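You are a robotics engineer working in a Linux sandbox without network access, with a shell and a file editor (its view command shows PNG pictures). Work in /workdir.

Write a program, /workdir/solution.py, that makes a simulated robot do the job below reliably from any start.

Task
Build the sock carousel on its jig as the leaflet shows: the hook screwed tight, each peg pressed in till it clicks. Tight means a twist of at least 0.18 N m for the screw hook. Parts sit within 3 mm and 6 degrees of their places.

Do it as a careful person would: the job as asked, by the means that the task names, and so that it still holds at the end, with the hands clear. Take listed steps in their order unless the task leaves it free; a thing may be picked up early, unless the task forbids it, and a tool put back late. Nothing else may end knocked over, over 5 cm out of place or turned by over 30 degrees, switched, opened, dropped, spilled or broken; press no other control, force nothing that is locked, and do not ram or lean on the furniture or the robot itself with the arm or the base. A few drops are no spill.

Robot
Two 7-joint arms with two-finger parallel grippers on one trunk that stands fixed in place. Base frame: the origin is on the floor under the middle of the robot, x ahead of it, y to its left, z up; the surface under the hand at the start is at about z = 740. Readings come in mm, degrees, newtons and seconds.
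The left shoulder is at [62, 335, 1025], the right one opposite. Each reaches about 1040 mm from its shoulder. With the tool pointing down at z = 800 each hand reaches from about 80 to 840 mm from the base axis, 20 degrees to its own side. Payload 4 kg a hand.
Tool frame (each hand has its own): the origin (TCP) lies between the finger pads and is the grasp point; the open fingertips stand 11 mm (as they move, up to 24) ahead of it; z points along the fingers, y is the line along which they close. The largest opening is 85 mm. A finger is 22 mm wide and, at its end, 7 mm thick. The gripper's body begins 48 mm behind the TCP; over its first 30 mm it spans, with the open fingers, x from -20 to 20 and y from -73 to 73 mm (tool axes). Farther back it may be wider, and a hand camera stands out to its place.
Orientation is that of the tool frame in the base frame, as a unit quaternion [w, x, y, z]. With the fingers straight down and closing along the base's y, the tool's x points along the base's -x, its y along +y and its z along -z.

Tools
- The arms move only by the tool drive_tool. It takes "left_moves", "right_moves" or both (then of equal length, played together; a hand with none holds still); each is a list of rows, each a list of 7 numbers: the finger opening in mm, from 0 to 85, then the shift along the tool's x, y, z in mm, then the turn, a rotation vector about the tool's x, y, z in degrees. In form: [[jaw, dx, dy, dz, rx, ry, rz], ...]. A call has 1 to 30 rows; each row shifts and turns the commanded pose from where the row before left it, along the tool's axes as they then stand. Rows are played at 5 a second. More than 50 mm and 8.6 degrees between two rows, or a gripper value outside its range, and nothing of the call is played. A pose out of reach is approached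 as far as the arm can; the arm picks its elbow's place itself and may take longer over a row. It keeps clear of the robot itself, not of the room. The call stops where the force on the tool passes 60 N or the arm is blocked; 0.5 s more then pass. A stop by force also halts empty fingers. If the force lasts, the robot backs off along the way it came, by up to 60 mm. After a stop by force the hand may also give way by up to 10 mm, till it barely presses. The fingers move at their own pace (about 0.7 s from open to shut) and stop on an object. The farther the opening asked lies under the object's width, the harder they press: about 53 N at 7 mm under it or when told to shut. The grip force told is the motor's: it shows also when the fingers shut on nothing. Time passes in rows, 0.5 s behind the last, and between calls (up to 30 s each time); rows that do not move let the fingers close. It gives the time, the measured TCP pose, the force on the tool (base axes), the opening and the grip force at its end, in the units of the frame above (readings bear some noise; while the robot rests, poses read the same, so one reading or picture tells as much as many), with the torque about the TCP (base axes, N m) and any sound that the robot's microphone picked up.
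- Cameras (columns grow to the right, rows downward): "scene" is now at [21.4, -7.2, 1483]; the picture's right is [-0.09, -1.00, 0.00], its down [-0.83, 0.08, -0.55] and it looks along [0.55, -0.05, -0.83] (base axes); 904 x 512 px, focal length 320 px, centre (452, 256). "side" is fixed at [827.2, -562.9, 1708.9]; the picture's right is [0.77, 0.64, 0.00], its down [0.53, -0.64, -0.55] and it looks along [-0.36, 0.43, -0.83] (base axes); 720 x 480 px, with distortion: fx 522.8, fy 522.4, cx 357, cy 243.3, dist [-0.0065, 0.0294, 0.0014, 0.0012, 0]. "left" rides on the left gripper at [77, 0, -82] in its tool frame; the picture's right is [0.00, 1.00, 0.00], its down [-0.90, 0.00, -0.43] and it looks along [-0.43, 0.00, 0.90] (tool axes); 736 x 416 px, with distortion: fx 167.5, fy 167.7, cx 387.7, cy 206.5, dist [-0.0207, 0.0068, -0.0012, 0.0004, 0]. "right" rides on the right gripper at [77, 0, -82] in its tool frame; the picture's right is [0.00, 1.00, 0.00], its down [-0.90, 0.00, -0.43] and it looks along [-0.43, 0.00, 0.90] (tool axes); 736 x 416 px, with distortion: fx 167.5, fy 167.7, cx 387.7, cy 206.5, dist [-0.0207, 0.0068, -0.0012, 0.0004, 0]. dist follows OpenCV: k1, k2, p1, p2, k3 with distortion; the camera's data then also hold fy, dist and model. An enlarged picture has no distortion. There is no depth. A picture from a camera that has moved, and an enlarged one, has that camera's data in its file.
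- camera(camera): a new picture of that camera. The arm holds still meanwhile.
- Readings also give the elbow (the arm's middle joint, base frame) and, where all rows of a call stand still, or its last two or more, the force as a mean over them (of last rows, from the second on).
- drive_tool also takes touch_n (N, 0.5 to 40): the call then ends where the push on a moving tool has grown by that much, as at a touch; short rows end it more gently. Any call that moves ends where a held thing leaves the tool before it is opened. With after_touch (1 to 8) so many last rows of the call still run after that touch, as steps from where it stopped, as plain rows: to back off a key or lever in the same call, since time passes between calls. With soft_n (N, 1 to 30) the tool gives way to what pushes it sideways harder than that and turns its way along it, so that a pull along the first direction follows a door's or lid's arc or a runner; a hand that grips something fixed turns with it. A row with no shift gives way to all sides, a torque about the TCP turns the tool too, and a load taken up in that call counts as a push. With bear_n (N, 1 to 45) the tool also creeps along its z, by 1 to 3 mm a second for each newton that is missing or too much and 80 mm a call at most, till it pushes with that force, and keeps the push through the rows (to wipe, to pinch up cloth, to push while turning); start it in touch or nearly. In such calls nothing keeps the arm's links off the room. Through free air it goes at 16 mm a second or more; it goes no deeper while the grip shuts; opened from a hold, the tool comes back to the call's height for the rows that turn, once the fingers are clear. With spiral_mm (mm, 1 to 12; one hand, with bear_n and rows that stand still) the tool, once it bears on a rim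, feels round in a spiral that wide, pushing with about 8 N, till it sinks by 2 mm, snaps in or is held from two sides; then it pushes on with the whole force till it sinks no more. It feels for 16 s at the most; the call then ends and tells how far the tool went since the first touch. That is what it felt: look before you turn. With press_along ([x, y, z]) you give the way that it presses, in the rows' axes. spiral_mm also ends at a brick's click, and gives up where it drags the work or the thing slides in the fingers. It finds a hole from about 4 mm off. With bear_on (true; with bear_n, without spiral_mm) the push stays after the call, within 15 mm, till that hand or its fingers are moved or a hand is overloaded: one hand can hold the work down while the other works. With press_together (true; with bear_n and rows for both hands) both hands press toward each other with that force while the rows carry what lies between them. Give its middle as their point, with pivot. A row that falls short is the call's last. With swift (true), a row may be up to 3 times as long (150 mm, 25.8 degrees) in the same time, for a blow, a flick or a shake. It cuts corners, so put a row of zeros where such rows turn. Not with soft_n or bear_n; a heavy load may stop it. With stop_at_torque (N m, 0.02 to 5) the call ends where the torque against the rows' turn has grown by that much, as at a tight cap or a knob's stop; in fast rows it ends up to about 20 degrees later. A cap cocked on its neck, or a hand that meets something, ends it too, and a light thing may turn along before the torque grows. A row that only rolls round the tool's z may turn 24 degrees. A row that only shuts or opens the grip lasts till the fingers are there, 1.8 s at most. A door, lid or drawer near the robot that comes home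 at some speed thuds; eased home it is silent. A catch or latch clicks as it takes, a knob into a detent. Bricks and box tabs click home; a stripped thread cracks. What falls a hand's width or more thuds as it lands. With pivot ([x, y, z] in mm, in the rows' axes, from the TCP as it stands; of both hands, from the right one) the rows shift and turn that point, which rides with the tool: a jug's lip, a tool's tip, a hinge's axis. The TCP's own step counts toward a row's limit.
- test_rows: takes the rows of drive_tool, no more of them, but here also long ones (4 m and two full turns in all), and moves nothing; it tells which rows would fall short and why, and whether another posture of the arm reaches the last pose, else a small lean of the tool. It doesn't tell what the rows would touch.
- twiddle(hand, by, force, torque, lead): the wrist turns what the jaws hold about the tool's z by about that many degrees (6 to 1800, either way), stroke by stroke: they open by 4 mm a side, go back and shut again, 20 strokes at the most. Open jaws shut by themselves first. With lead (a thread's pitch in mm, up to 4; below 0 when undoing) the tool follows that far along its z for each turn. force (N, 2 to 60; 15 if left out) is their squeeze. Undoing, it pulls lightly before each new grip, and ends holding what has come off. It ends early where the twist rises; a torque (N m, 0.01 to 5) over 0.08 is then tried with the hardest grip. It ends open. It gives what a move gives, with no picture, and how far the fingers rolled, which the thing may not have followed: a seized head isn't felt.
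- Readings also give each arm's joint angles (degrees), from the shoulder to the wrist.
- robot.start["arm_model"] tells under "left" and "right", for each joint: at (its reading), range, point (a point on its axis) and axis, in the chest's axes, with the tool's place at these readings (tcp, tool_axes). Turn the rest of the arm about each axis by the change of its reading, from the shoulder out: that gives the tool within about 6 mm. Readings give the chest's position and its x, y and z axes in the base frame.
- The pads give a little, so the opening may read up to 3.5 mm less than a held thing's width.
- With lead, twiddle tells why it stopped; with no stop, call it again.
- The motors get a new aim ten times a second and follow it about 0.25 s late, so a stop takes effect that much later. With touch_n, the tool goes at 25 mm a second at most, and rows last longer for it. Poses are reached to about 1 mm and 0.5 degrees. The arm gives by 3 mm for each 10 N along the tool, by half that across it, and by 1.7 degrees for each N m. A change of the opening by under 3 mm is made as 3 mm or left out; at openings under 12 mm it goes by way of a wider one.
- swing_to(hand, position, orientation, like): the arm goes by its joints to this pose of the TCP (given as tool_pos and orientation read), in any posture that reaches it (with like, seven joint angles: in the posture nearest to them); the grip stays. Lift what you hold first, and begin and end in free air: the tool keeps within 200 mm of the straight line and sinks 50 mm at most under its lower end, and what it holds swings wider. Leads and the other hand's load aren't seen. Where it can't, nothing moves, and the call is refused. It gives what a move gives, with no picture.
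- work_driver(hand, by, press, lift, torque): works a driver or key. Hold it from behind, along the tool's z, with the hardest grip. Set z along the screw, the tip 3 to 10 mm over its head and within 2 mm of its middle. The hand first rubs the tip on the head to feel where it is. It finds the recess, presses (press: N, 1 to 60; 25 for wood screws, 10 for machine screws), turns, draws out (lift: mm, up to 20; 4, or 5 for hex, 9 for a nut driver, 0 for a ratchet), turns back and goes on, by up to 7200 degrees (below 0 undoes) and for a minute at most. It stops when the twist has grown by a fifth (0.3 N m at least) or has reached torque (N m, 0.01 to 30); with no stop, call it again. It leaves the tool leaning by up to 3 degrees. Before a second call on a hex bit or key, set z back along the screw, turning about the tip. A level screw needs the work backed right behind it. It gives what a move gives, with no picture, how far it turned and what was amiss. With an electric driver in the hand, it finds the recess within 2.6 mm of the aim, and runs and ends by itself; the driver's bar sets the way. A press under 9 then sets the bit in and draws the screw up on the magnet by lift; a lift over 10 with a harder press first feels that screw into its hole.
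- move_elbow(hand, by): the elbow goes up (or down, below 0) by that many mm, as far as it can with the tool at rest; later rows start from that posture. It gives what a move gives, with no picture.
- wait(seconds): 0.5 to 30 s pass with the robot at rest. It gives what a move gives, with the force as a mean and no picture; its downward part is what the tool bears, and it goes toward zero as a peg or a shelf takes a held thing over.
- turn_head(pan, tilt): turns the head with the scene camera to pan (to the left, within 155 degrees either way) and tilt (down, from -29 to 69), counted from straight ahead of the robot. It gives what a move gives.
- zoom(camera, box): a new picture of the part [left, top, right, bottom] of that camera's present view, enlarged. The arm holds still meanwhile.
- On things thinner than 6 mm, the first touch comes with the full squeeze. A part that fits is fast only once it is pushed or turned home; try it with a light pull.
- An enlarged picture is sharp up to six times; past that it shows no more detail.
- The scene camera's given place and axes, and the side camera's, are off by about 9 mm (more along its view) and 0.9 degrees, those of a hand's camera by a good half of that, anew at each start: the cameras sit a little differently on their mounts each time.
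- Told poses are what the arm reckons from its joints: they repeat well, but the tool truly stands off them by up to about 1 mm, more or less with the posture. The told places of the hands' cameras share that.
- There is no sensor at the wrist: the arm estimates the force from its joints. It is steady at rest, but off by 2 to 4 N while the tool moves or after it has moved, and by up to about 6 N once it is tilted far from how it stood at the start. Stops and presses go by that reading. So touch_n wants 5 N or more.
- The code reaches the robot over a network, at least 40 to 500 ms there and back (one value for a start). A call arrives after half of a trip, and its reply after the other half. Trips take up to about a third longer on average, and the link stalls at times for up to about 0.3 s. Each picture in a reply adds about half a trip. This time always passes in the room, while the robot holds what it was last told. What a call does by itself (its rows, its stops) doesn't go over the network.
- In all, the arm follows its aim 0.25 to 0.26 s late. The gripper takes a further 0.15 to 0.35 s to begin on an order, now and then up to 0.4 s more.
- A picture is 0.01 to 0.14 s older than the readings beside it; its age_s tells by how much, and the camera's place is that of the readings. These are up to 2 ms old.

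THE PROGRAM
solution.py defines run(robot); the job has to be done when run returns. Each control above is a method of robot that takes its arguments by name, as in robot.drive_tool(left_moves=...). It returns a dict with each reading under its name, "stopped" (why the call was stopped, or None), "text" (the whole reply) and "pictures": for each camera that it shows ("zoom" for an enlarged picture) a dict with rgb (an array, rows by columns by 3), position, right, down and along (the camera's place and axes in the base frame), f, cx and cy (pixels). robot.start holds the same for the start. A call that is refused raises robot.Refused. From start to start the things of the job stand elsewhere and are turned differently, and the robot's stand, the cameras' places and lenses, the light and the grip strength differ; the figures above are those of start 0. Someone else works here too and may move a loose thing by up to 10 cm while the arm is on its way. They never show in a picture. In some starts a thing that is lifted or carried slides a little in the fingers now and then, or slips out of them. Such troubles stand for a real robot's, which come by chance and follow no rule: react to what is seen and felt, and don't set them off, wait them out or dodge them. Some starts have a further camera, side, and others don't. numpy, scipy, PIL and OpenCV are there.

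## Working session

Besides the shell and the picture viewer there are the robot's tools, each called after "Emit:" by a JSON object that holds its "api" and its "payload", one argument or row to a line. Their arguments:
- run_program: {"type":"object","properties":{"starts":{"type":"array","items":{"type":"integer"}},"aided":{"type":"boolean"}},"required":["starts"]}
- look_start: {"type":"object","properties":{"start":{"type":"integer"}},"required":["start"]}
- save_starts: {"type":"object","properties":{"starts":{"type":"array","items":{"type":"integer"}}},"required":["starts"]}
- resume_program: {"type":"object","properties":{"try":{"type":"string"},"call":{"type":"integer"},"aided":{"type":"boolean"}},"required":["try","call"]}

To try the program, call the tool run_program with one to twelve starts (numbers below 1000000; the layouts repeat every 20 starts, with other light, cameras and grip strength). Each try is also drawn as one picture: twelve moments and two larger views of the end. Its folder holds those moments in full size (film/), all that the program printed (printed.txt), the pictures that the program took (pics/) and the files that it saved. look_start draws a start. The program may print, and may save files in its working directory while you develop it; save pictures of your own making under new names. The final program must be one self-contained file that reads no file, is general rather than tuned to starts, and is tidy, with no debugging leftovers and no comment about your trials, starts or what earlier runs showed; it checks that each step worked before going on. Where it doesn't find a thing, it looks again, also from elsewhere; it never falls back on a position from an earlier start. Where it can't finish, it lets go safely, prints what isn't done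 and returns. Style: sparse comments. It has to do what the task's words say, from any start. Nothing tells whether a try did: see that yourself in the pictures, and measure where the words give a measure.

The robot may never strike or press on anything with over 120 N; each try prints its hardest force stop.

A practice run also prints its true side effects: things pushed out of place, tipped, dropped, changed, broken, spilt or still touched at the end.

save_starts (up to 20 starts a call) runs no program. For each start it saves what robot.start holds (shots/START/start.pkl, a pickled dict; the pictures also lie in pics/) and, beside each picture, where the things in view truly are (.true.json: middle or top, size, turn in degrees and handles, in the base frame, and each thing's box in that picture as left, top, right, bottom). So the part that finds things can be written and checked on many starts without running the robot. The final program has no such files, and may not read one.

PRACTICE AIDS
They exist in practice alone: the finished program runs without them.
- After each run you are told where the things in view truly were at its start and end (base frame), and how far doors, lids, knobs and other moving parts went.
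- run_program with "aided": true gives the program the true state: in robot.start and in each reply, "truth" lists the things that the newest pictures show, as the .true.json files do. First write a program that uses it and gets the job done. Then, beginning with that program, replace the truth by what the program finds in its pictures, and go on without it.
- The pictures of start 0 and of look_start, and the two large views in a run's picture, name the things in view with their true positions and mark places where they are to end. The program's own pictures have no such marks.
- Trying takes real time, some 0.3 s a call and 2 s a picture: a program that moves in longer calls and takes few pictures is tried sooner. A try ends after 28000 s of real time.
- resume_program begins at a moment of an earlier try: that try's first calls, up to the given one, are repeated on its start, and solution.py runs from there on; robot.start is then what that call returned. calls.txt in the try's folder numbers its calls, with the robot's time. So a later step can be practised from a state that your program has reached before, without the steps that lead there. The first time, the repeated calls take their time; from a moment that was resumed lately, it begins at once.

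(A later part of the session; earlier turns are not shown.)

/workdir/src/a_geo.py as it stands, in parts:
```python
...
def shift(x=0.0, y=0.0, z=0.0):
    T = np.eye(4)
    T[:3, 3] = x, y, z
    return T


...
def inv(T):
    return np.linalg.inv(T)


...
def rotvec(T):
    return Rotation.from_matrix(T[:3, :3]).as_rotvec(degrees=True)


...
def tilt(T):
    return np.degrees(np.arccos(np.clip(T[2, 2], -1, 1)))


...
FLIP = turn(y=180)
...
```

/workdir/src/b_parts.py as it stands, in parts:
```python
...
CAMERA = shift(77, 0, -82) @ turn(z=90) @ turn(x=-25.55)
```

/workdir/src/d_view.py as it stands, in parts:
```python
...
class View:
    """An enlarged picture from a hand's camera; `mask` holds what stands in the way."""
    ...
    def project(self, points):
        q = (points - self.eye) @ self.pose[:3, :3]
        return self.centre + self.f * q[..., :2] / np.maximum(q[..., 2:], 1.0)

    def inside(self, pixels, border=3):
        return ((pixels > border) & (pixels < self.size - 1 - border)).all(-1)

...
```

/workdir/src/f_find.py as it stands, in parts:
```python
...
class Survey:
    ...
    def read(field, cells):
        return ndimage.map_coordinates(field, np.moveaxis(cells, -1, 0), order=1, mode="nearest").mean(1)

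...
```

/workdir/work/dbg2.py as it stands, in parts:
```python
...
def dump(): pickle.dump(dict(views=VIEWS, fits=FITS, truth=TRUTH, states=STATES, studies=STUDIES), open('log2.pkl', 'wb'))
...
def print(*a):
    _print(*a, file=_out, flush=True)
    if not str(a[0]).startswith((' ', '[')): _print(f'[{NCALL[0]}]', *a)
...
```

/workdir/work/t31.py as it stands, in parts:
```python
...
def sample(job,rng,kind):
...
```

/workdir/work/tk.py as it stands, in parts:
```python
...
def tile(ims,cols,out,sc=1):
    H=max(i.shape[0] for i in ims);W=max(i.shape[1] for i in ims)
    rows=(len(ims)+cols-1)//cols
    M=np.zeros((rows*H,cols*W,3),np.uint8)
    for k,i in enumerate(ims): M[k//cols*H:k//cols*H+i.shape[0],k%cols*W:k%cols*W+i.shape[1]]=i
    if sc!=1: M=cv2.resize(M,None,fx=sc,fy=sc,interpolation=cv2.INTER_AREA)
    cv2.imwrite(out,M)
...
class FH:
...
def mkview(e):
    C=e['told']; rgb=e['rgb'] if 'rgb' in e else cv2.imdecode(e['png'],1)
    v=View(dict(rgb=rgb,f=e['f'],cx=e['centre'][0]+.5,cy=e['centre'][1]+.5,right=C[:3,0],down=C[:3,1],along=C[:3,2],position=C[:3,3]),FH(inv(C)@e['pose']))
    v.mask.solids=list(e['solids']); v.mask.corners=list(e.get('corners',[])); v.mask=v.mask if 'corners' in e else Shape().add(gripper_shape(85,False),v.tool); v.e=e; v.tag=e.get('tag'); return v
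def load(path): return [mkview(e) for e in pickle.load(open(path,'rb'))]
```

View /workdir/work/o.png

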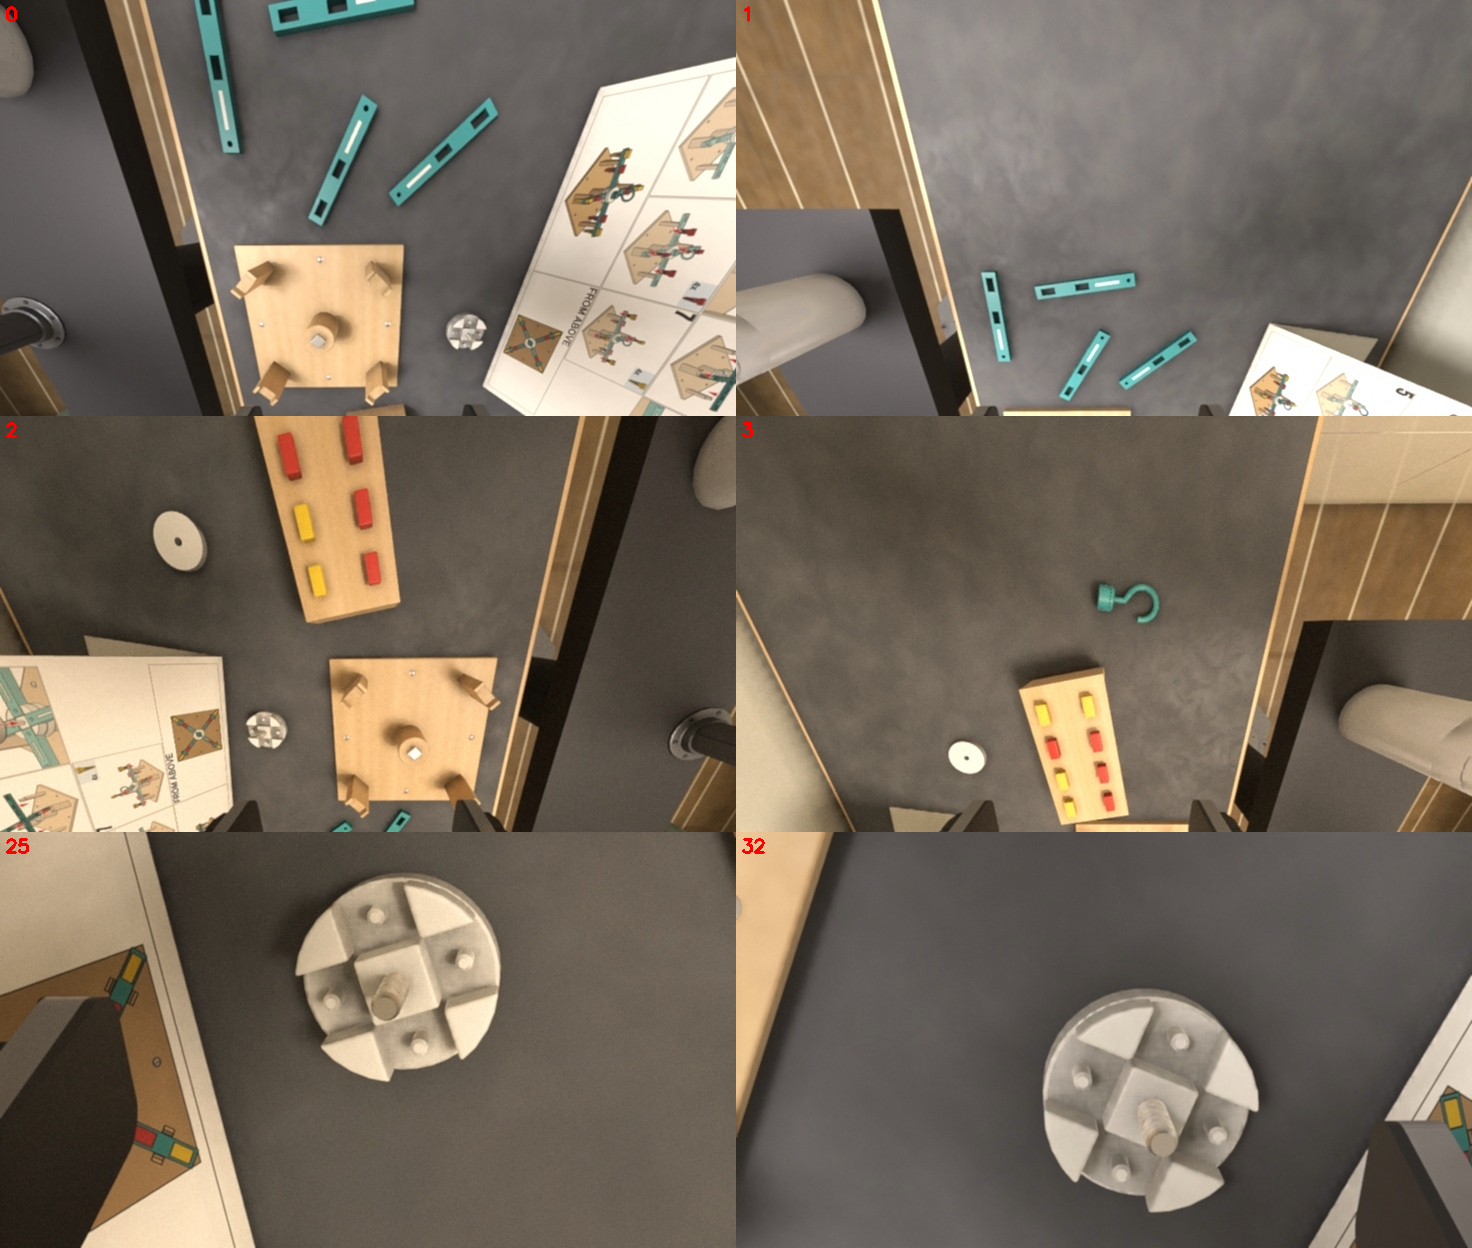

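```bash
cd /workdir && cat > work/t40.py <<'E'
exec(open('/workdir/work/tk.py').read())
import itertools
for run in sorted(glob.glob('runs/039*'))+sorted(glob.glob('runs/03[0-4]*'))[:30]:
    if not os.path.exists(run+'/log2.pkl'): continue
    L=pickle.load(open(run+'/log2.pkl','rb'))
    o=[]
    for n in (0,1,2,3):
        if n>=len(L['views']): break
        v=mkview(L['views'][n]); tone=v.tone+2; light=tone.mean(2)
        dull=(np.ptp(tone,axis=2)<.22*light)&(light>30)&(light<150)
        P=np.array([(x,y,740.) for x in range(400,700,10) for y in range(-500,500,10)])
        px=v.project(P); px=px[v.inside(px)]
        c=v.sample(tone,px); m=np.median(c/c.mean(1,keepdims=True),axis=0)
        o.append(f"{dull.mean():.2f} {m} L{np.median(c.mean(1)):.0f}")
    print(run[5:],*o,sep=' | ')
E
python work/t40.py
```

```text
039_start100 | 0.50 [1.02 1.02 0.97] L98 | 0.69 [1.   1.01 0.99] L98 | 0.53 [1.17 1.03 0.8 ] L127 | 0.67 [1.03 1.02 0.96] L115
039_start101 | 0.57 [1.04 0.99 0.96] L100 | 0.70 [1.04 0.99 0.97] L116 | 0.02 [1.12 1.01 0.87] L96 | 0.03 [1.12 1.01 0.87] L111
039_start102 | 0.71 [1.03 1.   0.97] L109 | 0.81 [1.03 1.   0.97] L101 | 0.55 [0.98 1.01 1.01] L88 | 0.74 [0.99 1.01 1.01] L103
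039_start103 | 0.59 [1. 1. 1.] L89 | 0.78 [1. 1. 1.] L94 | 0.50 [1.08 1.01 0.91] L85 | 0.70 [1.05 1.02 0.93] L95
039_start104 | 0.63 [1.08 1.01 0.92] L99 | 0.73 [1.07 1.01 0.92] L107 | 0.46 [1.05 1.02 0.93] L98 | 0.68 [1.05 1.02 0.93] L96
039_start105 | 0.64 [0.97 1.03 1.01] L55 | 0.77 [0.97 1.03 1.01] L63 | 0.74 [0.99 1.01 1.  ] L93 | 0.78 [0.99 1.02 1.  ] L86
039_start106 | 0.36 [1.11 1.02 0.87] L109 | 0.47 [1.1  1.02 0.89] L103 | 0.50 [1.21 1.03 0.75] L142 | 0.62 [1.09 1.02 0.89] L120
039_start107 | 0.54 [1.02 1.   0.99] L88 | 0.74 [1.02 1.   0.99] L97 | 0.66 [1.04 1.   0.96] L93 | 0.78 [1.04 1.   0.96] L96
039_start108 | 0.59 [1.05 1.02 0.94] L80 | 0.76 [1.04 1.01 0.95] L92 | 0.53 [1.05 1.01 0.94] L103 | 0.69 [1.05 1.   0.94] L121
039_start109 | 0.49 [1.09 1.02 0.9 ] L78 | 0.63 [1.09 1.01 0.91] L75 | 0.30 [1.11 1.02 0.88] L89 | 0.36 [1.1  1.02 0.89] L99
039_start110 | 0.46 [1.05 1.02 0.93] L88 | 0.68 [1.05 1.03 0.93] L94 | 0.67 [1.04 1.02 0.95] L85 | 0.79 [1.04 1.02 0.95] L98
039_start111 | 0.60 [1.05 1.01 0.95] L90 | 0.73 [1.04 1.01 0.96] L98 | 0.55 [1.09 1.03 0.9 ] L93 | 0.72 [1.01 1.02 0.97] L106
031_start1 | 0.51 [1.07 0.99 0.94] L70 | 0.64 [1.06 1.   0.94] L84 | 0.55 [1.04 1.01 0.95] L79 | 0.71 [1.04 1.   0.96] L73
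031_start2 | 0.47 [1.08 1.03 0.89] L85 | 0.71 [1.08 1.03 0.89] L105 | 0.52 [1.05 1.03 0.92] L102 | 0.50 [1.05 1.03 0.92] L88
031_start3 | 0.46 [1.05 1.01 0.94] L79 | 0.66 [1.05 1.01 0.95] L94 | 0.41 [1.1  1.01 0.9 ] L72 | 0.54 [1.08 1.   0.92] L74
031_start4 | 0.55 [1.03 1.02 0.94] L74 | 0.74 [1.04 1.02 0.95] L106 | 0.48 [1.05 1.01 0.94] L86 | 0.57 [1.05 1.01 0.94] L70
031_start5 | 0.60 [1.05 1.01 0.94] L90 | 0.49 [1.05 1.01 0.94] L80 | 0.55 [1.07 1.   0.93] L78 | 0.68 [1.08 1.   0.93] L71
031_start6 | 0.53 [1.01 1.01 0.98] L96 | 0.58 [1.   1.01 1.  ] L99 | 0.53 [1.11 1.03 0.84] L146 | 0.70 [0.99 1.02 1.  ] L95
031_start7 | 0.55 [1.07 1.03 0.9 ] L69 | 0.51 [1.07 1.03 0.91] L71 | 0.52 [1.05 1.03 0.92] L79 | 0.72 [1.06 1.03 0.92] L72
031_start8 | 0.46 [1.08 1.01 0.92] L73 | 0.64 [1.07 1.   0.92] L93 | 0.44 [1.07 1.01 0.92] L90 | 0.60 [1.07 1.   0.93] L83
032_start10 | 0.48 [1.03 1.03 0.95] L82 | 0.70 [1.02 1.03 0.95] L96 | 0.66 [1.03 1.02 0.95] L103 | 0.75 [1.03 1.02 0.95] L123
032_start11 | 0.58 [1.02 1.03 0.94] L102 | 0.73 [1.02 1.03 0.95] L108 | 0.51 [1.14 1.02 0.83] L115 | 0.65 [1.08 1.01 0.91] L119
032_start12 | 0.49 [1.07 1.01 0.92] L102 | 0.59 [1.07 1.01 0.92] L100 | 0.28 [1.1  1.02 0.88] L122 | 0.29 [1.1  1.01 0.88] L118
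032_start13 | 0.60 [1.04 1.01 0.95] L89 | 0.72 [1.04 1.01 0.95] L109 | 0.55 [1.05 1.01 0.94] L94 | 0.67 [1.05 1.01 0.94] L103
032_start15 | 0.60 [1.02 1.01 0.97] L90 | 0.73 [1.02 1.01 0.97] L115 | 0.58 [1.02 1.02 0.97] L103 | 0.72 [1.02 1.01 0.97] L124
032_start17 | 0.63 [1.01 1.02 0.98] L82 | 0.80 [1.01 1.02 0.98] L98 | 0.60 [1.04 1.02 0.95] L88 | 0.76 [1.04 1.02 0.94] L102
032_start18 | 0.49 [1.13 1.02 0.84] L122 | 0.54 [1.04 1.02 0.94] L117 | 0.49 [1.15 1.02 0.81] L126 | 0.57 [1.05 1.01 0.94] L121
032_start19 | 0.64 [1.   1.01 0.99] L99 | 0.75 [1.   1.01 0.99] L96 | 0.51 [1.04 1.01 0.96] L113 | 0.68 [1.04 1.01 0.96] L98
032_start4 | 0.66 [1.04 1.02 0.95] L96 | 0.77 [1.04 1.02 0.95] L104 | 0.46 [1.05 1.01 0.94] L91 | 0.69 [1.05 1.   0.95] L93
032_start5 | 0.51 [1.05 1.01 0.94] L75 | 0.68 [1.05 1.01 0.94] L81 | 0.66 [1.08 1.   0.92] L88 | 0.69 [1.08 1.   0.92] L88
032_start7 | 0.49 [1.07 1.03 0.91] L77 | 0.67 [1.06 1.03 0.91] L80 | 0.63 [1.05 1.03 0.92] L82 | 0.74 [1.05 1.03 0.92] L90
032_start9 | 0.55 [1.04 1.02 0.95] L90 | 0.68 [1.03 1.02 0.96] L111 | 0.57 [1.03 1.02 0.96] L93 | 0.74 [1.01 1.02 0.97] L105
033_start0 | 0.50 [1.07 1.03 0.92] L79 | 0.65 [1.05 1.02 0.93] L95 | 0.51 [1.19 1.03 0.78] L94 | 0.66 [1.05 1.03 0.92] L91
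033_start11 | 0.58 [1.02 1.03 0.95] L102 | 0.73 [1.02 1.03 0.95] L108 | 0.51 [1.14 1.02 0.82] L116 | 0.65 [1.08 1.01 0.91] L119
033_start14 | 0.55 [1.   1.03 0.98] L115 | 0.63 [0.97 1.03 1.01] L124 | 0.55 [1.15 1.04 0.81] L146 | 0.71 [0.99 1.02 0.98] L110
033_start16 | 0.56 [1.01 1.03 0.97] L102 | 0.68 [1.   1.03 0.98] L105 | 0.54 [1.19 1.03 0.78] L111 | 0.65 [1.06 1.02 0.92] L96
033_start17 | 0.63 [1.   1.02 0.98] L82 | 0.80 [1.01 1.02 0.98] L98 | 0.60 [1.04 1.02 0.95] L88 | 0.76 [1.04 1.02 0.94] L102
033_start18 | 0.49 [1.14 1.02 0.83] L121 | 0.54 [1.04 1.02 0.94] L118 | 0.49 [1.14 1.02 0.82] L127 | 0.57 [1.05 1.01 0.94] L133
033_start19 | 0.65 [1.   1.01 0.99] L99 | 0.75 [1.   1.01 0.99] L96 | 0.51 [1.04 1.01 0.96] L113 | 0.68 [1.04 1.01 0.96] L98
033_start21 | 0.58 [1.01 1.   0.99] L84 | 0.77 [1. 1. 1.] L85 | 0.62 [1.   1.01 1.  ] L84 | 0.76 [1.   1.01 1.  ] L100
033_start22 | 0.69 [1.05 1.02 0.93] L101 | 0.78 [1.05 1.02 0.93] L93 | 0.49 [1.02 1.02 0.96] L100 | 0.70 [1.02 1.02 0.96] L94
```

Emit:
{"api": "save_starts", "payload": {
  "starts": [200,201,202,203,204,205,206,207,208,209,210,211,212,213,214,215,216,217,218,219]
}}

```text
shots/200: start.pkl, pics/000_scene.true.json, pics/000_right.true.json, pics/000_left.true.json, pics/000_side.true.json
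shots/201: start.pkl, pics/000_scene.true.json, pics/000_right.true.json, pics/000_left.true.json, pics/000_side.true.json
shots/202: start.pkl, pics/000_scene.true.json, pics/000_right.true.json, pics/000_left.true.json, pics/000_side.true.json
shots/203: start.pkl, pics/000_scene.true.json, pics/000_right.true.json, pics/000_left.true.json, pics/000_side.true.json
shots/204: start.pkl, pics/000_scene.true.json, pics/000_right.true.json, pics/000_left.true.json, pics/000_side.true.json
shots/205: start.pkl, pics/000_scene.true.json, pics/000_right.true.json, pics/000_left.true.json, pics/000_side.true.json
shots/206: start.pkl, pics/000_scene.true.json, pics/000_right.true.json, pics/000_left.true.json, pics/000_side.true.json
shots/207: start.pkl, pics/000_scene.true.json, pics/000_right.true.json, pics/000_left.true.json, pics/000_side.true.json
shots/208: start.pkl, pics/000_scene.true.json, pics/000_right.true.json, pics/000_left.true.json, pics/000_side.true.json
shots/209: start.pkl, pics/000_scene.true.json, pics/000_right.true.json, pics/000_left.true.json, pics/000_side.true.json
shots/210: start.pkl, pics/000_scene.true.json, pics/000_right.true.json, pics/000_left.true.json, pics/000_side.true.json
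shots/211: start.pkl, pics/000_scene.true.json, pics/000_right.true.json, pics/000_left.true.json, pics/000_side.true.json
shots/212: start.pkl, pics/000_scene.true.json, pics/000_right.true.json, pics/000_left.true.json, pics/000_side.true.json
shots/213: start.pkl, pics/000_scene.true.json, pics/000_right.true.json, pics/000_left.true.json, pics/000_side.true.json
shots/214: start.pkl, pics/000_scene.true.json, pics/000_right.true.json, pics/000_left.true.json, pics/000_side.true.json
shots/215: start.pkl, pics/000_scene.true.json, pics/000_right.true.json, pics/000_left.true.json, pics/000_side.true.json
shots/216: start.pkl, pics/000_scene.true.json, pics/000_right.true.json, pics/000_left.true.json, pics/000_side.true.json
shots/217: start.pkl, pics/000_scene.true.json, pics/000_right.true.json, pics/000_left.true.json, pics/000_side.true.json
shots/218: start.pkl, pics/000_scene.true.json, pics/000_right.true.json, pics/000_left.true.json, pics/000_side.true.json
shots/219: start.pkl, pics/000_scene.true.json, pics/000_right.true.json, pics/000_left.true.json, pics/000_side.true.json
```

Emit:
{"api": "save_starts", "payload": {
  "starts": [220,221,222,223,224,225,226,227,228,229,230,231,232,233,234,235,236,237,238,239]
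}}

```text
shots/220: start.pkl, pics/000_scene.true.json, pics/000_right.true.json, pics/000_left.true.json, pics/000_side.true.json
shots/221: start.pkl, pics/000_scene.true.json, pics/000_right.true.json, pics/000_left.true.json, pics/000_side.true.json
shots/222: start.pkl, pics/000_scene.true.json, pics/000_right.true.json, pics/000_left.true.json, pics/000_side.true.json
shots/223: start.pkl, pics/000_scene.true.json, pics/000_right.true.json, pics/000_left.true.json, pics/000_side.true.json
shots/224: start.pkl, pics/000_scene.true.json, pics/000_right.true.json, pics/000_left.true.json, pics/000_side.true.json
shots/225: start.pkl, pics/000_scene.true.json, pics/000_right.true.json, pics/000_left.true.json, pics/000_side.true.json
shots/226: start.pkl, pics/000_scene.true.json, pics/000_right.true.json, pics/000_left.true.json, pics/000_side.true.json
shots/227: start.pkl, pics/000_scene.true.json, pics/000_right.true.json, pics/000_left.true.json, pics/000_side.true.json
shots/228: start.pkl, pics/000_scene.true.json, pics/000_right.true.json, pics/000_left.true.json, pics/000_side.true.json
shots/229: start.pkl, pics/000_scene.true.json, pics/000_right.true.json, pics/000_left.true.json, pics/000_side.true.json
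shots/230: start.pkl, pics/000_scene.true.json, pics/000_right.true.json, pics/000_left.true.json, pics/000_side.true.json
shots/231: start.pkl, pics/000_scene.true.json, pics/000_right.true.json, pics/000_left.true.json, pics/000_side.true.json
shots/232: start.pkl, pics/000_scene.true.json, pics/000_right.true.json, pics/000_left.true.json, pics/000_side.true.json
shots/233: start.pkl, pics/000_scene.true.json, pics/000_right.true.json, pics/000_left.true.json, pics/000_side.true.json
shots/234: start.pkl, pics/000_scene.true.json, pics/000_right.true.json, pics/000_left.true.json, pics/000_side.true.json
shots/235: start.pkl, pics/000_scene.true.json, pics/000_right.true.json, pics/000_left.true.json, pics/000_side.true.json
shots/236: start.pkl, pics/000_scene.true.json, pics/000_right.true.json, pics/000_left.true.json, pics/000_side.true.json
shots/237: start.pkl, pics/000_scene.true.json, pics/000_right.true.json, pics/000_left.true.json, pics/000_side.true.json
shots/238: start.pkl, pics/000_scene.true.json, pics/000_right.true.json, pics/000_left.true.json, pics/000_side.true.json
shots/239: start.pkl, pics/000_scene.true.json, pics/000_right.true.json, pics/000_left.true.json, pics/000_side.true.json
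```

Emit:
{"api": "save_starts", "payload": {
  "starts": [240,241,242,243,244,245,246,247,248,249,250,251,252,253,254,255,256,257,258,259]
}}

```text
shots/240: start.pkl, pics/000_scene.true.json, pics/000_right.true.json, pics/000_left.true.json, pics/000_side.true.json
shots/241: start.pkl, pics/000_scene.true.json, pics/000_right.true.json, pics/000_left.true.json, pics/000_side.true.json
shots/242: start.pkl, pics/000_scene.true.json, pics/000_right.true.json, pics/000_left.true.json, pics/000_side.true.json
shots/243: start.pkl, pics/000_scene.true.json, pics/000_right.true.json, pics/000_left.true.json, pics/000_side.true.json
shots/244: start.pkl, pics/000_scene.true.json, pics/000_right.true.json, pics/000_left.true.json, pics/000_side.true.json
shots/245: start.pkl, pics/000_scene.true.json, pics/000_right.true.json, pics/000_left.true.json, pics/000_side.true.json
shots/246: start.pkl, pics/000_scene.true.json, pics/000_right.true.json, pics/000_left.true.json, pics/000_side.true.json
shots/247: start.pkl, pics/000_scene.true.json, pics/000_right.true.json, pics/000_left.true.json, pics/000_side.true.json
shots/248: start.pkl, pics/000_scene.true.json, pics/000_right.true.json, pics/000_left.true.json, pics/000_side.true.json
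shots/249: start.pkl, pics/000_scene.true.json, pics/000_right.true.json, pics/000_left.true.json, pics/000_side.true.json
shots/250: start.pkl, pics/000_scene.true.json, pics/000_right.true.json, pics/000_left.true.json, pics/000_side.true.json
shots/251: start.pkl, pics/000_scene.true.json, pics/000_right.true.json, pics/000_left.true.json, pics/000_side.true.json
shots/252: start.pkl, pics/000_scene.true.json, pics/000_right.true.json, pics/000_left.true.json, pics/000_side.true.json
shots/253: start.pkl, pics/000_scene.true.json, pics/000_right.true.json, pics/000_left.true.json, pics/000_side.true.json
shots/254: start.pkl, pics/000_scene.true.json, pics/000_right.true.json, pics/000_left.true.json, pics/000_side.true.json
shots/255: start.pkl, pics/000_scene.true.json, pics/000_right.true.json, pics/000_left.true.json, pics/000_side.true.json
shots/256: start.pkl, pics/000_scene.true.json, pics/000_right.true.json, pics/000_left.true.json, pics/000_side.true.json
shots/257: start.pkl, pics/000_scene.true.json, pics/000_right.true.json, pics/000_left.true.json, pics/000_side.true.json
shots/258: start.pkl, pics/000_scene.true.json, pics/000_right.true.json, pics/000_left.true.json, pics/000_side.true.json
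shots/259: start.pkl, pics/000_scene.true.json, pics/000_right.true.json, pics/000_left.true.json, pics/000_side.true.json
```

Emit:
{"api": "save_starts", "payload": {
  "starts": [260,261,262,263,264,265,266,267,268,269,270,271,272,273,274,275,276,277,278,279]
}}

```text
shots/260: start.pkl, pics/000_scene.true.json, pics/000_right.true.json, pics/000_left.true.json, pics/000_side.true.json
shots/261: start.pkl, pics/000_scene.true.json, pics/000_right.true.json, pics/000_left.true.json, pics/000_side.true.json
shots/262: start.pkl, pics/000_scene.true.json, pics/000_right.true.json, pics/000_left.true.json, pics/000_side.true.json
shots/263: start.pkl, pics/000_scene.true.json, pics/000_right.true.json, pics/000_left.true.json, pics/000_side.true.json
shots/264: start.pkl, pics/000_scene.true.json, pics/000_right.true.json, pics/000_left.true.json, pics/000_side.true.json
shots/265: start.pkl, pics/000_scene.true.json, pics/000_right.true.json, pics/000_left.true.json, pics/000_side.true.json
shots/266: start.pkl, pics/000_scene.true.json, pics/000_right.true.json, pics/000_left.true.json, pics/000_side.true.json
shots/267: start.pkl, pics/000_scene.true.json, pics/000_right.true.json, pics/000_left.true.json, pics/000_side.true.json
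shots/268: start.pkl, pics/000_scene.true.json, pics/000_right.true.json, pics/000_left.true.json, pics/000_side.true.json
shots/269: start.pkl, pics/000_scene.true.json, pics/000_right.true.json, pics/000_left.true.json, pics/000_side.true.json
shots/270: start.pkl, pics/000_scene.true.json, pics/000_right.true.json, pics/000_left.true.json, pics/000_side.true.json
shots/271: start.pkl, pics/000_scene.true.json, pics/000_right.true.json, pics/000_left.true.json, pics/000_side.true.json
shots/272: start.pkl, pics/000_scene.true.json, pics/000_right.true.json, pics/000_left.true.json, pics/000_side.true.json
shots/273: start.pkl, pics/000_scene.true.json, pics/000_right.true.json, pics/000_left.true.json, pics/000_side.true.json
shots/274: start.pkl, pics/000_scene.true.json, pics/000_right.true.json, pics/000_left.true.json, pics/000_side.true.json
shots/275: start.pkl, pics/000_scene.true.json, pics/000_right.true.json, pics/000_left.true.json, pics/000_side.true.json
shots/276: start.pkl, pics/000_scene.true.json, pics/000_right.true.json, pics/000_left.true.json, pics/000_side.true.json
shots/277: start.pkl, pics/000_scene.true.json, pics/000_right.true.json, pics/000_left.true.json, pics/000_side.true.json
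shots/278: start.pkl, pics/000_scene.true.json, pics/000_right.true.json, pics/000_left.true.json, pics/000_side.true.json
shots/279: start.pkl, pics/000_scene.true.json, pics/000_right.true.json, pics/000_left.true.json, pics/000_side.true.json
```

Emit:
{"api": "save_starts", "payload": {
  "starts": [280,281,282,283,284,285,286,287,288,289,290,291,292,293,294,295,296,297,298,299]
}}

```text
shots/280: start.pkl, pics/000_scene.true.json, pics/000_right.true.json, pics/000_left.true.json, pics/000_side.true.json
shots/281: start.pkl, pics/000_scene.true.json, pics/000_right.true.json, pics/000_left.true.json, pics/000_side.true.json
shots/282: start.pkl, pics/000_scene.true.json, pics/000_right.true.json, pics/000_left.true.json, pics/000_side.true.json
shots/283: start.pkl, pics/000_scene.true.json, pics/000_right.true.json, pics/000_left.true.json, pics/000_side.true.json
shots/284: start.pkl, pics/000_scene.true.json, pics/000_right.true.json, pics/000_left.true.json, pics/000_side.true.json
shots/285: start.pkl, pics/000_scene.true.json, pics/000_right.true.json, pics/000_left.true.json, pics/000_side.true.json
shots/286: start.pkl, pics/000_scene.true.json, pics/000_right.true.json, pics/000_left.true.json, pics/000_side.true.json
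shots/287: start.pkl, pics/000_scene.true.json, pics/000_right.true.json, pics/000_left.true.json, pics/000_side.true.json
shots/288: start.pkl, pics/000_scene.true.json, pics/000_right.true.json, pics/000_left.true.json, pics/000_side.true.json
shots/289: start.pkl, pics/000_scene.true.json, pics/000_right.true.json, pics/000_left.true.json, pics/000_side.true.json
shots/290: start.pkl, pics/000_scene.true.json, pics/000_right.true.json, pics/000_left.true.json, pics/000_side.true.json
shots/291: start.pkl, pics/000_scene.true.json, pics/000_right.true.json, pics/000_left.true.json, pics/000_side.true.json
shots/292: start.pkl, pics/000_scene.true.json, pics/000_right.true.json, pics/000_left.true.json, pics/000_side.true.json
shots/293: start.pkl, pics/000_scene.true.json, pics/000_right.true.json, pics/000_left.true.json, pics/000_side.true.json
shots/294: start.pkl, pics/000_scene.true.json, pics/000_right.true.json, pics/000_left.true.json, pics/000_side.true.json
shots/295: start.pkl, pics/000_scene.true.json, pics/000_right.true.json, pics/000_left.true.json, pics/000_side.true.json
shots/296: start.pkl, pics/000_scene.true.json, pics/000_right.true.json, pics/000_left.true.json, pics/000_side.true.json
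shots/297: start.pkl, pics/000_scene.true.json, pics/000_right.true.json, pics/000_left.true.json, pics/000_side.true.json
shots/298: start.pkl, pics/000_scene.true.json, pics/000_right.true.json, pics/000_left.true.json, pics/000_side.true.json
shots/299: start.pkl, pics/000_scene.true.json, pics/000_right.true.json, pics/000_left.true.json, pics/000_side.true.json
```

```bash
cd /workdir && cat > work/t41.py <<'E'
exec(open('/workdir/work/tk.py').read())
def cast_of(rgb):
    tone = cv2.GaussianBlur(rgb.astype(np.float32), (0, 0), 2).reshape(-1, 3) + 2
    light = tone.mean(1)
    colours = (tone / light[:, None])[(light > 30) & (light < 150)]
    cast = np.ones(3)
    for width in (0.4, 0.3, 0.2, 0.15):
        cast = np.median(colours[np.ptp(colours / cast, axis=1) < width], axis=0)
    return cast
R=[]
for s in sorted(map(int,os.listdir('shots'))):
    S=pickle.load(open(f'shots/{s}/start.pkl','rb'))
    for side in ('left','right'):
        w,x,y,z=S[side+'_orientation']; T=shift(*S[side+'_tool_pos']); T[:3,:3]=Rotation.from_quat([x,y,z,w]).as_matrix()
        p=S['pictures'][side]; C=shift(*p['position']); C[:3,:3]=np.c_[p['right'],p['down'],p['along']]
        D=inv(T@CAMERA)@C
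        v=View(p,FH())
        P=np.array([(x,y,740.) for x in range(400,700,10) for y in range(-500,500,10)])
        px=v.project(P); px=px[v.inside(px)&(np.abs(px-v.centre)<(250,190)).all(1)&(px[:,1]<230)]
        c=v.sample(v.tone+2,px); l=c.mean(1); c=c[l<np.percentile(l,45)]
        m=np.median(c/c.mean(1,keepdims=True),axis=0)
        g=p['rgb'].astype(np.float32).mean(2); noise=np.median(np.abs(g-cv2.GaussianBlur(g,(0,0),1.5)))
        lap=np.abs(cv2.Laplacian(cv2.GaussianBlur(g,(0,0),.7),cv2.CV_32F)); gr=np.hypot(*np.gradient(cv2.GaussianBlur(g,(0,0),2)))
        k=gr>np.percentile(gr,97)
        R.append((s,side,D[:3,3],np.abs(rotvec(D)).max(),cast_of(p['rgb']),m,np.median(c.mean(1)),noise,lap[k].mean()/gr[k].mean(),np.mean(g>245),p['f'],T[:3,3],tilt(T@FLIP)))
pickle.dump(R,open('work/starts.pkl','wb'))
def show(t,key,n=6):
    print(t)
    for r in sorted(R,key=key)[:n]: print('  ',r[0],r[1],r[2],f'{r[3]:.2f}',r[4],r[5],f'L{r[6]:.0f} noise {r[7]:.2f} sharp {r[8]:.2f} sat {r[9]:.2f}',r[10],r[11],f'{r[12]:.0f}')
show('offset',lambda r:-np.linalg.norm(r[2]),10); show('rot',lambda r:-r[3],2)
show('warm',lambda r:-(r[4][0]-r[4][2])); show('cool',lambda r:(r[4][0]-r[4][2])); show('green',lambda r:-r[4][1],3); show('magenta',lambda r:r[4][1],3)
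show('disagree',lambda r:-np.abs(r[4]-r[5]).max(),4)
show('dark',lambda r:r[6]); show('bright',lambda r:-r[6]); show('noise',lambda r:-r[7],4); show('blur',lambda r:r[8],4); show('sat',lambda r:-r[9],4); show('tilt',lambda r:-r[12],2); show('low',lambda r:r[11][2],2)
print({r[10] for r in R})
E
python work/t41.py
```

```text
offset
   109 right [ 0.1  -1.07 10.13] 0.05 [1.14 1.02 0.84] [1.1  1.02 0.88] L70 noise 1.78 sharp 0.84 sat 0.00 167.5 [ 444.4 -441.8 1079.2] 0
   269 right [-0.2  -0.17  3.74] 0.12 [1.12 1.03 0.85] [1.07 1.02 0.92] L68 noise 1.47 sharp 1.53 sat 0.00 167.5 [ 435.9 -324.8 1110.2] 0
   283 right [ 0.2  -2.83  1.97] 0.16 [1.01 1.02 0.96] [1.   1.02 0.98] L89 noise 1.53 sharp 1.16 sat 0.01 167.5 [ 410.  -207.9 1085.6] 0
   250 right [ 0.4  -2.99  1.43] 0.12 [1.11 1.01 0.87] [1.07 1.   0.93] L56 noise 1.02 sharp 1.06 sat 0.00 167.5 [ 503.7 -387.4 1034.1] 0
   289 right [ 0.41 -1.38  1.9 ] 0.14 [1.07 1.02 0.91] [1.06 1.02 0.92] L82 noise 0.92 sharp 1.28 sat 0.01 167.5 [ 516.6 -518.6 1020.5] 0
   228 right [ 0.49 -1.32  1.59] 0.10 [1.09 1.02 0.89] [1.09 1.02 0.89] L70 noise 1.13 sharp 1.09 sat 0.00 167.5 [ 463.5 -423.4 1045.8] 0
   4 right [ 0.41 -0.34  2.  ] 0.08 [1.08 1.01 0.91] [1.05 1.01 0.95] L71 noise 1.12 sharp 1.07 sat 0.00 167.5 [ 427.  -337.4 1092.9] 0
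   204 right [ 0.   -1.01  1.79] 0.09 [1.04 1.03 0.93] [1.03 1.02 0.95] L80 noise 1.57 sharp 1.13 sat 0.00 167.5 [ 417.6 -348.2 1124.9] 0
   260 right [ 0.2  -0.19  2.02] 0.06 [1.13 1.02 0.85] [1.1  1.01 0.89] L92 noise 1.15 sharp 1.24 sat 0.00 167.5 [ 426.1 -336.7 1068.3] 0
   288 right [ 0.2  -0.42  1.95] 0.17 [1.08 1.01 0.91] [1.07 1.01 0.92] L77 noise 0.70 sharp 1.16 sat 0.00 167.5 [ 484.3 -375.8 1069.2] 0
rot
   105 right [-0.35 -0.57  1.11] 0.19 [1.02 1.02 0.96] [0.99 1.02 0.99] L78 noise 0.69 sharp 1.25 sat 0.00 167.5 [ 494.2 -227.2 1068.1] 0
   241 right [ 0.4  -0.38  1.64] 0.19 [1.08 1.02 0.9 ] [1.08 1.02 0.91] L77 noise 1.30 sharp 1.25 sat 0.00 167.5 [ 468.6 -275.7 1015.4] 0
warm
   298 left [-0.5   0.18  0.09] 0.07 [1.16 1.02 0.82] [1.1  1.01 0.89] L79 noise 1.42 sharp 1.47 sat 0.00 167.5 [ 450.9   91.1 1117.7] 0
   109 right [ 0.1  -1.07 10.13] 0.05 [1.14 1.02 0.84] [1.1  1.02 0.88] L70 noise 1.78 sharp 0.84 sat 0.00 167.5 [ 444.4 -441.8 1079.2] 0
   200 right [-0.1  -0.71  1.15] 0.13 [1.13 1.03 0.83] [1.08 1.02 0.9 ] L66 noise 1.35 sharp 1.26 sat 0.00 167.5 [ 480.1 -403.6 1035.2] 0
   221 right [ 0.45 -0.87  1.36] 0.10 [1.14 1.01 0.85] [1.13 1.01 0.85] L94 noise 1.66 sharp 1.34 sat 0.00 167.5 [ 458.2 -292.1 1033.2] 0
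   260 right [ 0.2  -0.19  2.02] 0.06 [1.13 1.02 0.85] [1.1  1.01 0.89] L92 noise 1.15 sharp 1.24 sat 0.00 167.5 [ 426.1 -336.7 1068.3] 0
   269 right [-0.2  -0.17  3.74] 0.12 [1.12 1.03 0.85] [1.07 1.02 0.92] L68 noise 1.47 sharp 1.53 sat 0.00 167.5 [ 435.9 -324.8 1110.2] 0
cool
   210 left [ 0.16 -0.18 -0.09] 0.11 [0.88 1.01 1.11] [0.87 1.01 1.11] L70 noise 0.62 sharp 0.79 sat 0.00 167.5 [ 542.7   29.2 1081.8] 0
   219 left [0.15 0.   0.22] 0.12 [0.93 1.03 1.04] [0.92 1.03 1.05] L107 noise 0.77 sharp 0.90 sat 0.02 167.5 [ 373.9  -36.9 1027.7] 0
   208 right [-0.66 -0.73  1.15] 0.08 [0.97 1.01 1.02] [0.97 1.01 1.02] L78 noise 1.76 sharp 1.28 sat 0.00 167.5 [ 478.7 -420.5 1015.9] 0
   262 right [-0.3  -0.2   1.12] 0.11 [0.97 1.02 1.01] [0.96 1.02 1.01] L71 noise 0.81 sharp 1.46 sat 0.00 167.5 [ 442.3 -444.7 1104.7] 0
   249 right [-0.09 -0.85  1.36] 0.09 [0.97 1.02 1.01] [0.96 1.02 1.02] L69 noise 1.74 sharp 1.45 sat 0.00 167.5 [ 445.9 -365.  1061.9] 0
   105 left [0.3  0.09 0.04] 0.10 [0.97 1.03 1.  ] [0.97 1.03 1.  ] L55 noise 1.06 sharp 1.08 sat 0.00 167.5 [ 500.1  213.2 1028.3] 0
green
   220 right [-0.21 -1.02  1.34] 0.12 [1.06 1.05 0.89] [1.02 1.04 0.94] L79 noise 0.71 sharp 1.09 sat 0.00 167.5 [ 475.4 -262.7 1024.6] 0
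   211 right [-0.25 -0.79  1.56] 0.09 [1.02 1.04 0.94] [0.99 1.04 0.97] L71 noise 1.13 sharp 1.01 sat 0.00 167.5 [ 387.5 -248.6 1109.7] 0
   206 right [-0.4  -1.23  1.41] 0.05 [1.06 1.04 0.9 ] [1.02 1.03 0.94] L74 noise 0.60 sharp 1.13 sat 0.00 167.5 [ 462.  -286.5 1076.7] 0
magenta
   239 right [-0.4  -0.46  1.66] 0.09 [1.04 0.99 0.97] [1.02 0.99 0.99] L79 noise 1.21 sharp 1.19 sat 0.00 167.5 [ 407.6 -476.5 1093.3] 0
   247 left [ 0.1  -0.18 -0.31] 0.08 [1.04 1.   0.96] [1.04 1.   0.96] L81 noise 0.67 sharp 0.74 sat 0.00 167.5 [ 444.   119.  1080.7] 0
   290 left [-0.25 -0.04 -0.29] 0.06 [1.   1.   1.01] [0.98 0.99 1.02] L58 noise 1.27 sharp 0.70 sat 0.00 167.5 [ 454.    70.  1095.9] 0
disagree
   278 left [ 0.34 -0.4   0.14] 0.08 [1.1  1.02 0.88] [1.03 1.   0.97] L77 noise 0.84 sharp 1.01 sat 0.00 167.5 [ 452.6   82.8 1118. ] 0
   0 right [-0.1  -0.56  1.17] 0.04 [1.12 1.04 0.84] [1.05 1.03 0.93] L76 noise 1.45 sharp 0.81 sat 0.00 167.5 [ 437.2 -322.7 1048.7] 0
   16 right [-0.49 -0.4   1.35] 0.10 [1.12 1.03 0.85] [1.05 1.02 0.93] L83 noise 0.72 sharp 0.73 sat 0.00 167.5 [ 431.7 -331.4 1073.4] 0
   238 right [ 0.2  -0.38  1.48] 0.05 [1.07 1.02 0.91] [1.01 1.01 0.99] L91 noise 0.69 sharp 1.05 sat 0.00 167.5 [ 473.9 -266.4 1066.7] 0
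dark
   240 left [-0.65  0.09  0.04] 0.16 [1.09 1.02 0.88] [1.03 1.01 0.96] L37 noise 0.64 sharp 1.38 sat 0.00 167.5 [ 452.3   84.1 1067.9] 0
   105 left [0.3  0.09 0.04] 0.10 [0.97 1.03 1.  ] [0.97 1.03 1.  ] L55 noise 1.06 sharp 1.08 sat 0.00 167.5 [ 500.1  213.2 1028.3] 0
   250 right [ 0.4  -2.99  1.43] 0.12 [1.11 1.01 0.87] [1.07 1.   0.93] L56 noise 1.02 sharp 1.06 sat 0.00 167.5 [ 503.7 -387.4 1034.1] 0
   290 left [-0.25 -0.04 -0.29] 0.06 [1.   1.   1.01] [0.98 0.99 1.02] L58 noise 1.27 sharp 0.70 sat 0.00 167.5 [ 454.    70.  1095.9] 0
   227 right [ 0.2  -0.57  1.11] 0.14 [1.1  1.03 0.86] [1.07 1.02 0.91] L63 noise 1.41 sharp 1.02 sat 0.00 167.5 [ 498.3 -380.6 1036.4] 0
   202 right [ 0.14 -0.6   1.87] 0.08 [1.07 1.02 0.91] [1.07 1.02 0.91] L63 noise 0.82 sharp 1.01 sat 0.00 167.5 [ 513.4 -531.  1044.5] 0
bright
   219 left [0.15 0.   0.22] 0.12 [0.93 1.03 1.04] [0.92 1.03 1.05] L107 noise 0.77 sharp 0.90 sat 0.02 167.5 [ 373.9  -36.9 1027.7] 0
   234 right [ 0.2  -0.24  1.44] 0.16 [1.06 1.01 0.93] [1.05 1.01 0.94] L105 noise 1.44 sharp 1.39 sat 0.02 167.5 [ 465.4 -280.4 1033.3] 0
   11 left [0.1  0.4  0.08] 0.10 [1.03 1.03 0.94] [1.02 1.03 0.95] L104 noise 1.26 sharp 1.11 sat 0.01 167.5 [ 442.7  123.6 1114.7] 0
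   11 right [-0.3  -0.61  1.42] 0.09 [1.08 1.02 0.91] [1.07 1.02 0.92] L104 noise 0.96 sharp 1.26 sat 0.02 167.5 [ 448.1 -307.7 1116.9] 0
   246 left [0.1  0.28 0.19] 0.07 [0.98 1.03 0.99] [0.97 1.03 1.01] L103 noise 1.05 sharp 0.88 sat 0.02 167.5 [ 437.4  141.4 1062.6] 0
   14 left [-0.25 -0.   -0.  ] 0.06 [0.99 1.03 0.99] [0.97 1.02 1.  ] L103 noise 0.68 sharp 1.06 sat 0.01 167.5 [ 435.5  147.6 1110.5] 0
noise
   294 left [-0.1   0.71  0.28] 0.18 [1.01 1.02 0.97] [1.   1.02 0.97] L89 noise 1.87 sharp 1.36 sat 0.00 167.5 [ 531.4  113.  1020.2] 0
   241 left [-0.08  0.12 -0.18] 0.15 [1.04 1.02 0.94] [1.03 1.02 0.95] L82 noise 1.86 sharp 0.72 sat 0.00 167.5 [ 373.9   38.6 1036.1] 0
   259 left [ 0.1  -0.14 -0.18] 0.11 [1.1  1.02 0.88] [1.1  1.02 0.88] L94 noise 1.81 sharp 1.29 sat 0.00 167.5 [ 375.    29.2 1036. ] 0
   221 left [-0.05  0.32  0.26] 0.07 [1.09 1.02 0.89] [1.09 1.02 0.9 ] L98 noise 1.81 sharp 1.10 sat 0.01 167.5 [ 451.9   86.1 1067.7] 0
blur
   5 right [ 0.26 -1.06  1.43] 0.15 [1.11 1.01 0.89] [1.08 1.01 0.92] L74 noise 0.84 sharp 0.62 sat 0.00 167.5 [ 412.  -204.3 1099.3] 0
   273 left [-0.    0.63  0.08] 0.16 [1.08 1.   0.92] [1.07 1.   0.93] L84 noise 0.83 sharp 0.64 sat 0.00 167.5 [ 541.1   44.7 1105.3] 0
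   207 left [0.35 0.14 0.18] 0.06 [1.05 1.02 0.93] [1.05 1.02 0.93] L73 noise 1.14 sharp 0.65 sat 0.00 167.5 [ 453.7   75.5 1060.2] 0
   202 left [-0.1  -0.31  0.18] 0.09 [1.06 1.02 0.92] [1.06 1.02 0.92] L75 noise 1.49 sharp 0.66 sat 0.00 167.5 [373.3 -46.1 995. ] 0
sat
   12 right [-0.04  0.11  1.16] 0.05 [1.11 1.02 0.88] [1.11 1.01 0.88] L98 noise 1.12 sharp 1.10 sat 0.05 167.5 [ 520.4 -155.7 1017.3] 0
   214 left [0.1  0.39 0.02] 0.09 [1.02 1.02 0.96] [1.01 1.02 0.97] L99 noise 1.02 sharp 1.12 sat 0.03 167.5 [ 520.7  154.3 1028.8] 0
   246 left [0.1  0.28 0.19] 0.07 [0.98 1.03 0.99] [0.97 1.03 1.01] L103 noise 1.05 sharp 0.88 sat 0.02 167.5 [ 437.4  141.4 1062.6] 0
   11 right [-0.3  -0.61  1.42] 0.09 [1.08 1.02 0.91] [1.07 1.02 0.92] L104 noise 0.96 sharp 1.26 sat 0.02 167.5 [ 448.1 -307.7 1116.9] 0
tilt
   275 left [-0.42 -0.16 -0.15] 0.10 [0.99 1.02 0.99] [0.98 1.02 0.99] L86 noise 1.63 sharp 1.25 sat 0.00 167.5 [ 447.3  109.2 1087.9] 0
   3 right [-0.54 -0.35  1.71] 0.15 [1.1  1.01 0.89] [1.08 1.   0.92] L74 noise 0.72 sharp 0.70 sat 0.00 167.5 [ 477.4 -260.6 1034.8] 0
low
   202 left [-0.1  -0.31  0.18] 0.09 [1.06 1.02 0.92] [1.06 1.02 0.92] L75 noise 1.49 sharp 0.66 sat 0.00 167.5 [373.3 -46.1 995. ] 0
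   289 left [-0.53  0.36  0.01] 0.06 [1.1  1.01 0.89] [1.09 1.01 0.9 ] L76 noise 0.87 sharp 1.06 sat 0.00 167.5 [ 376.     9.3 1015.2] 0
{167.5}
```

```bash
cd /workdir && python - <<'E'
exec(open('/workdir/work/tk.py').read())
ims=[]
for s,side in ((240,'left'),(240,'right'),(210,'left'),(221,'right'),(219,'left'),(250,'right')):
    S=pickle.load(open(f'shots/{s}/start.pkl','rb')); im=S['pictures'][side]['rgb'][:,:,::-1].copy(); cv2.putText(im,f'{s} {side}',(5,20),0,.6,(0,0,255),2); ims.append(im)
tile(ims,2,'work/o.png')
E
```

```text
(no output)
```

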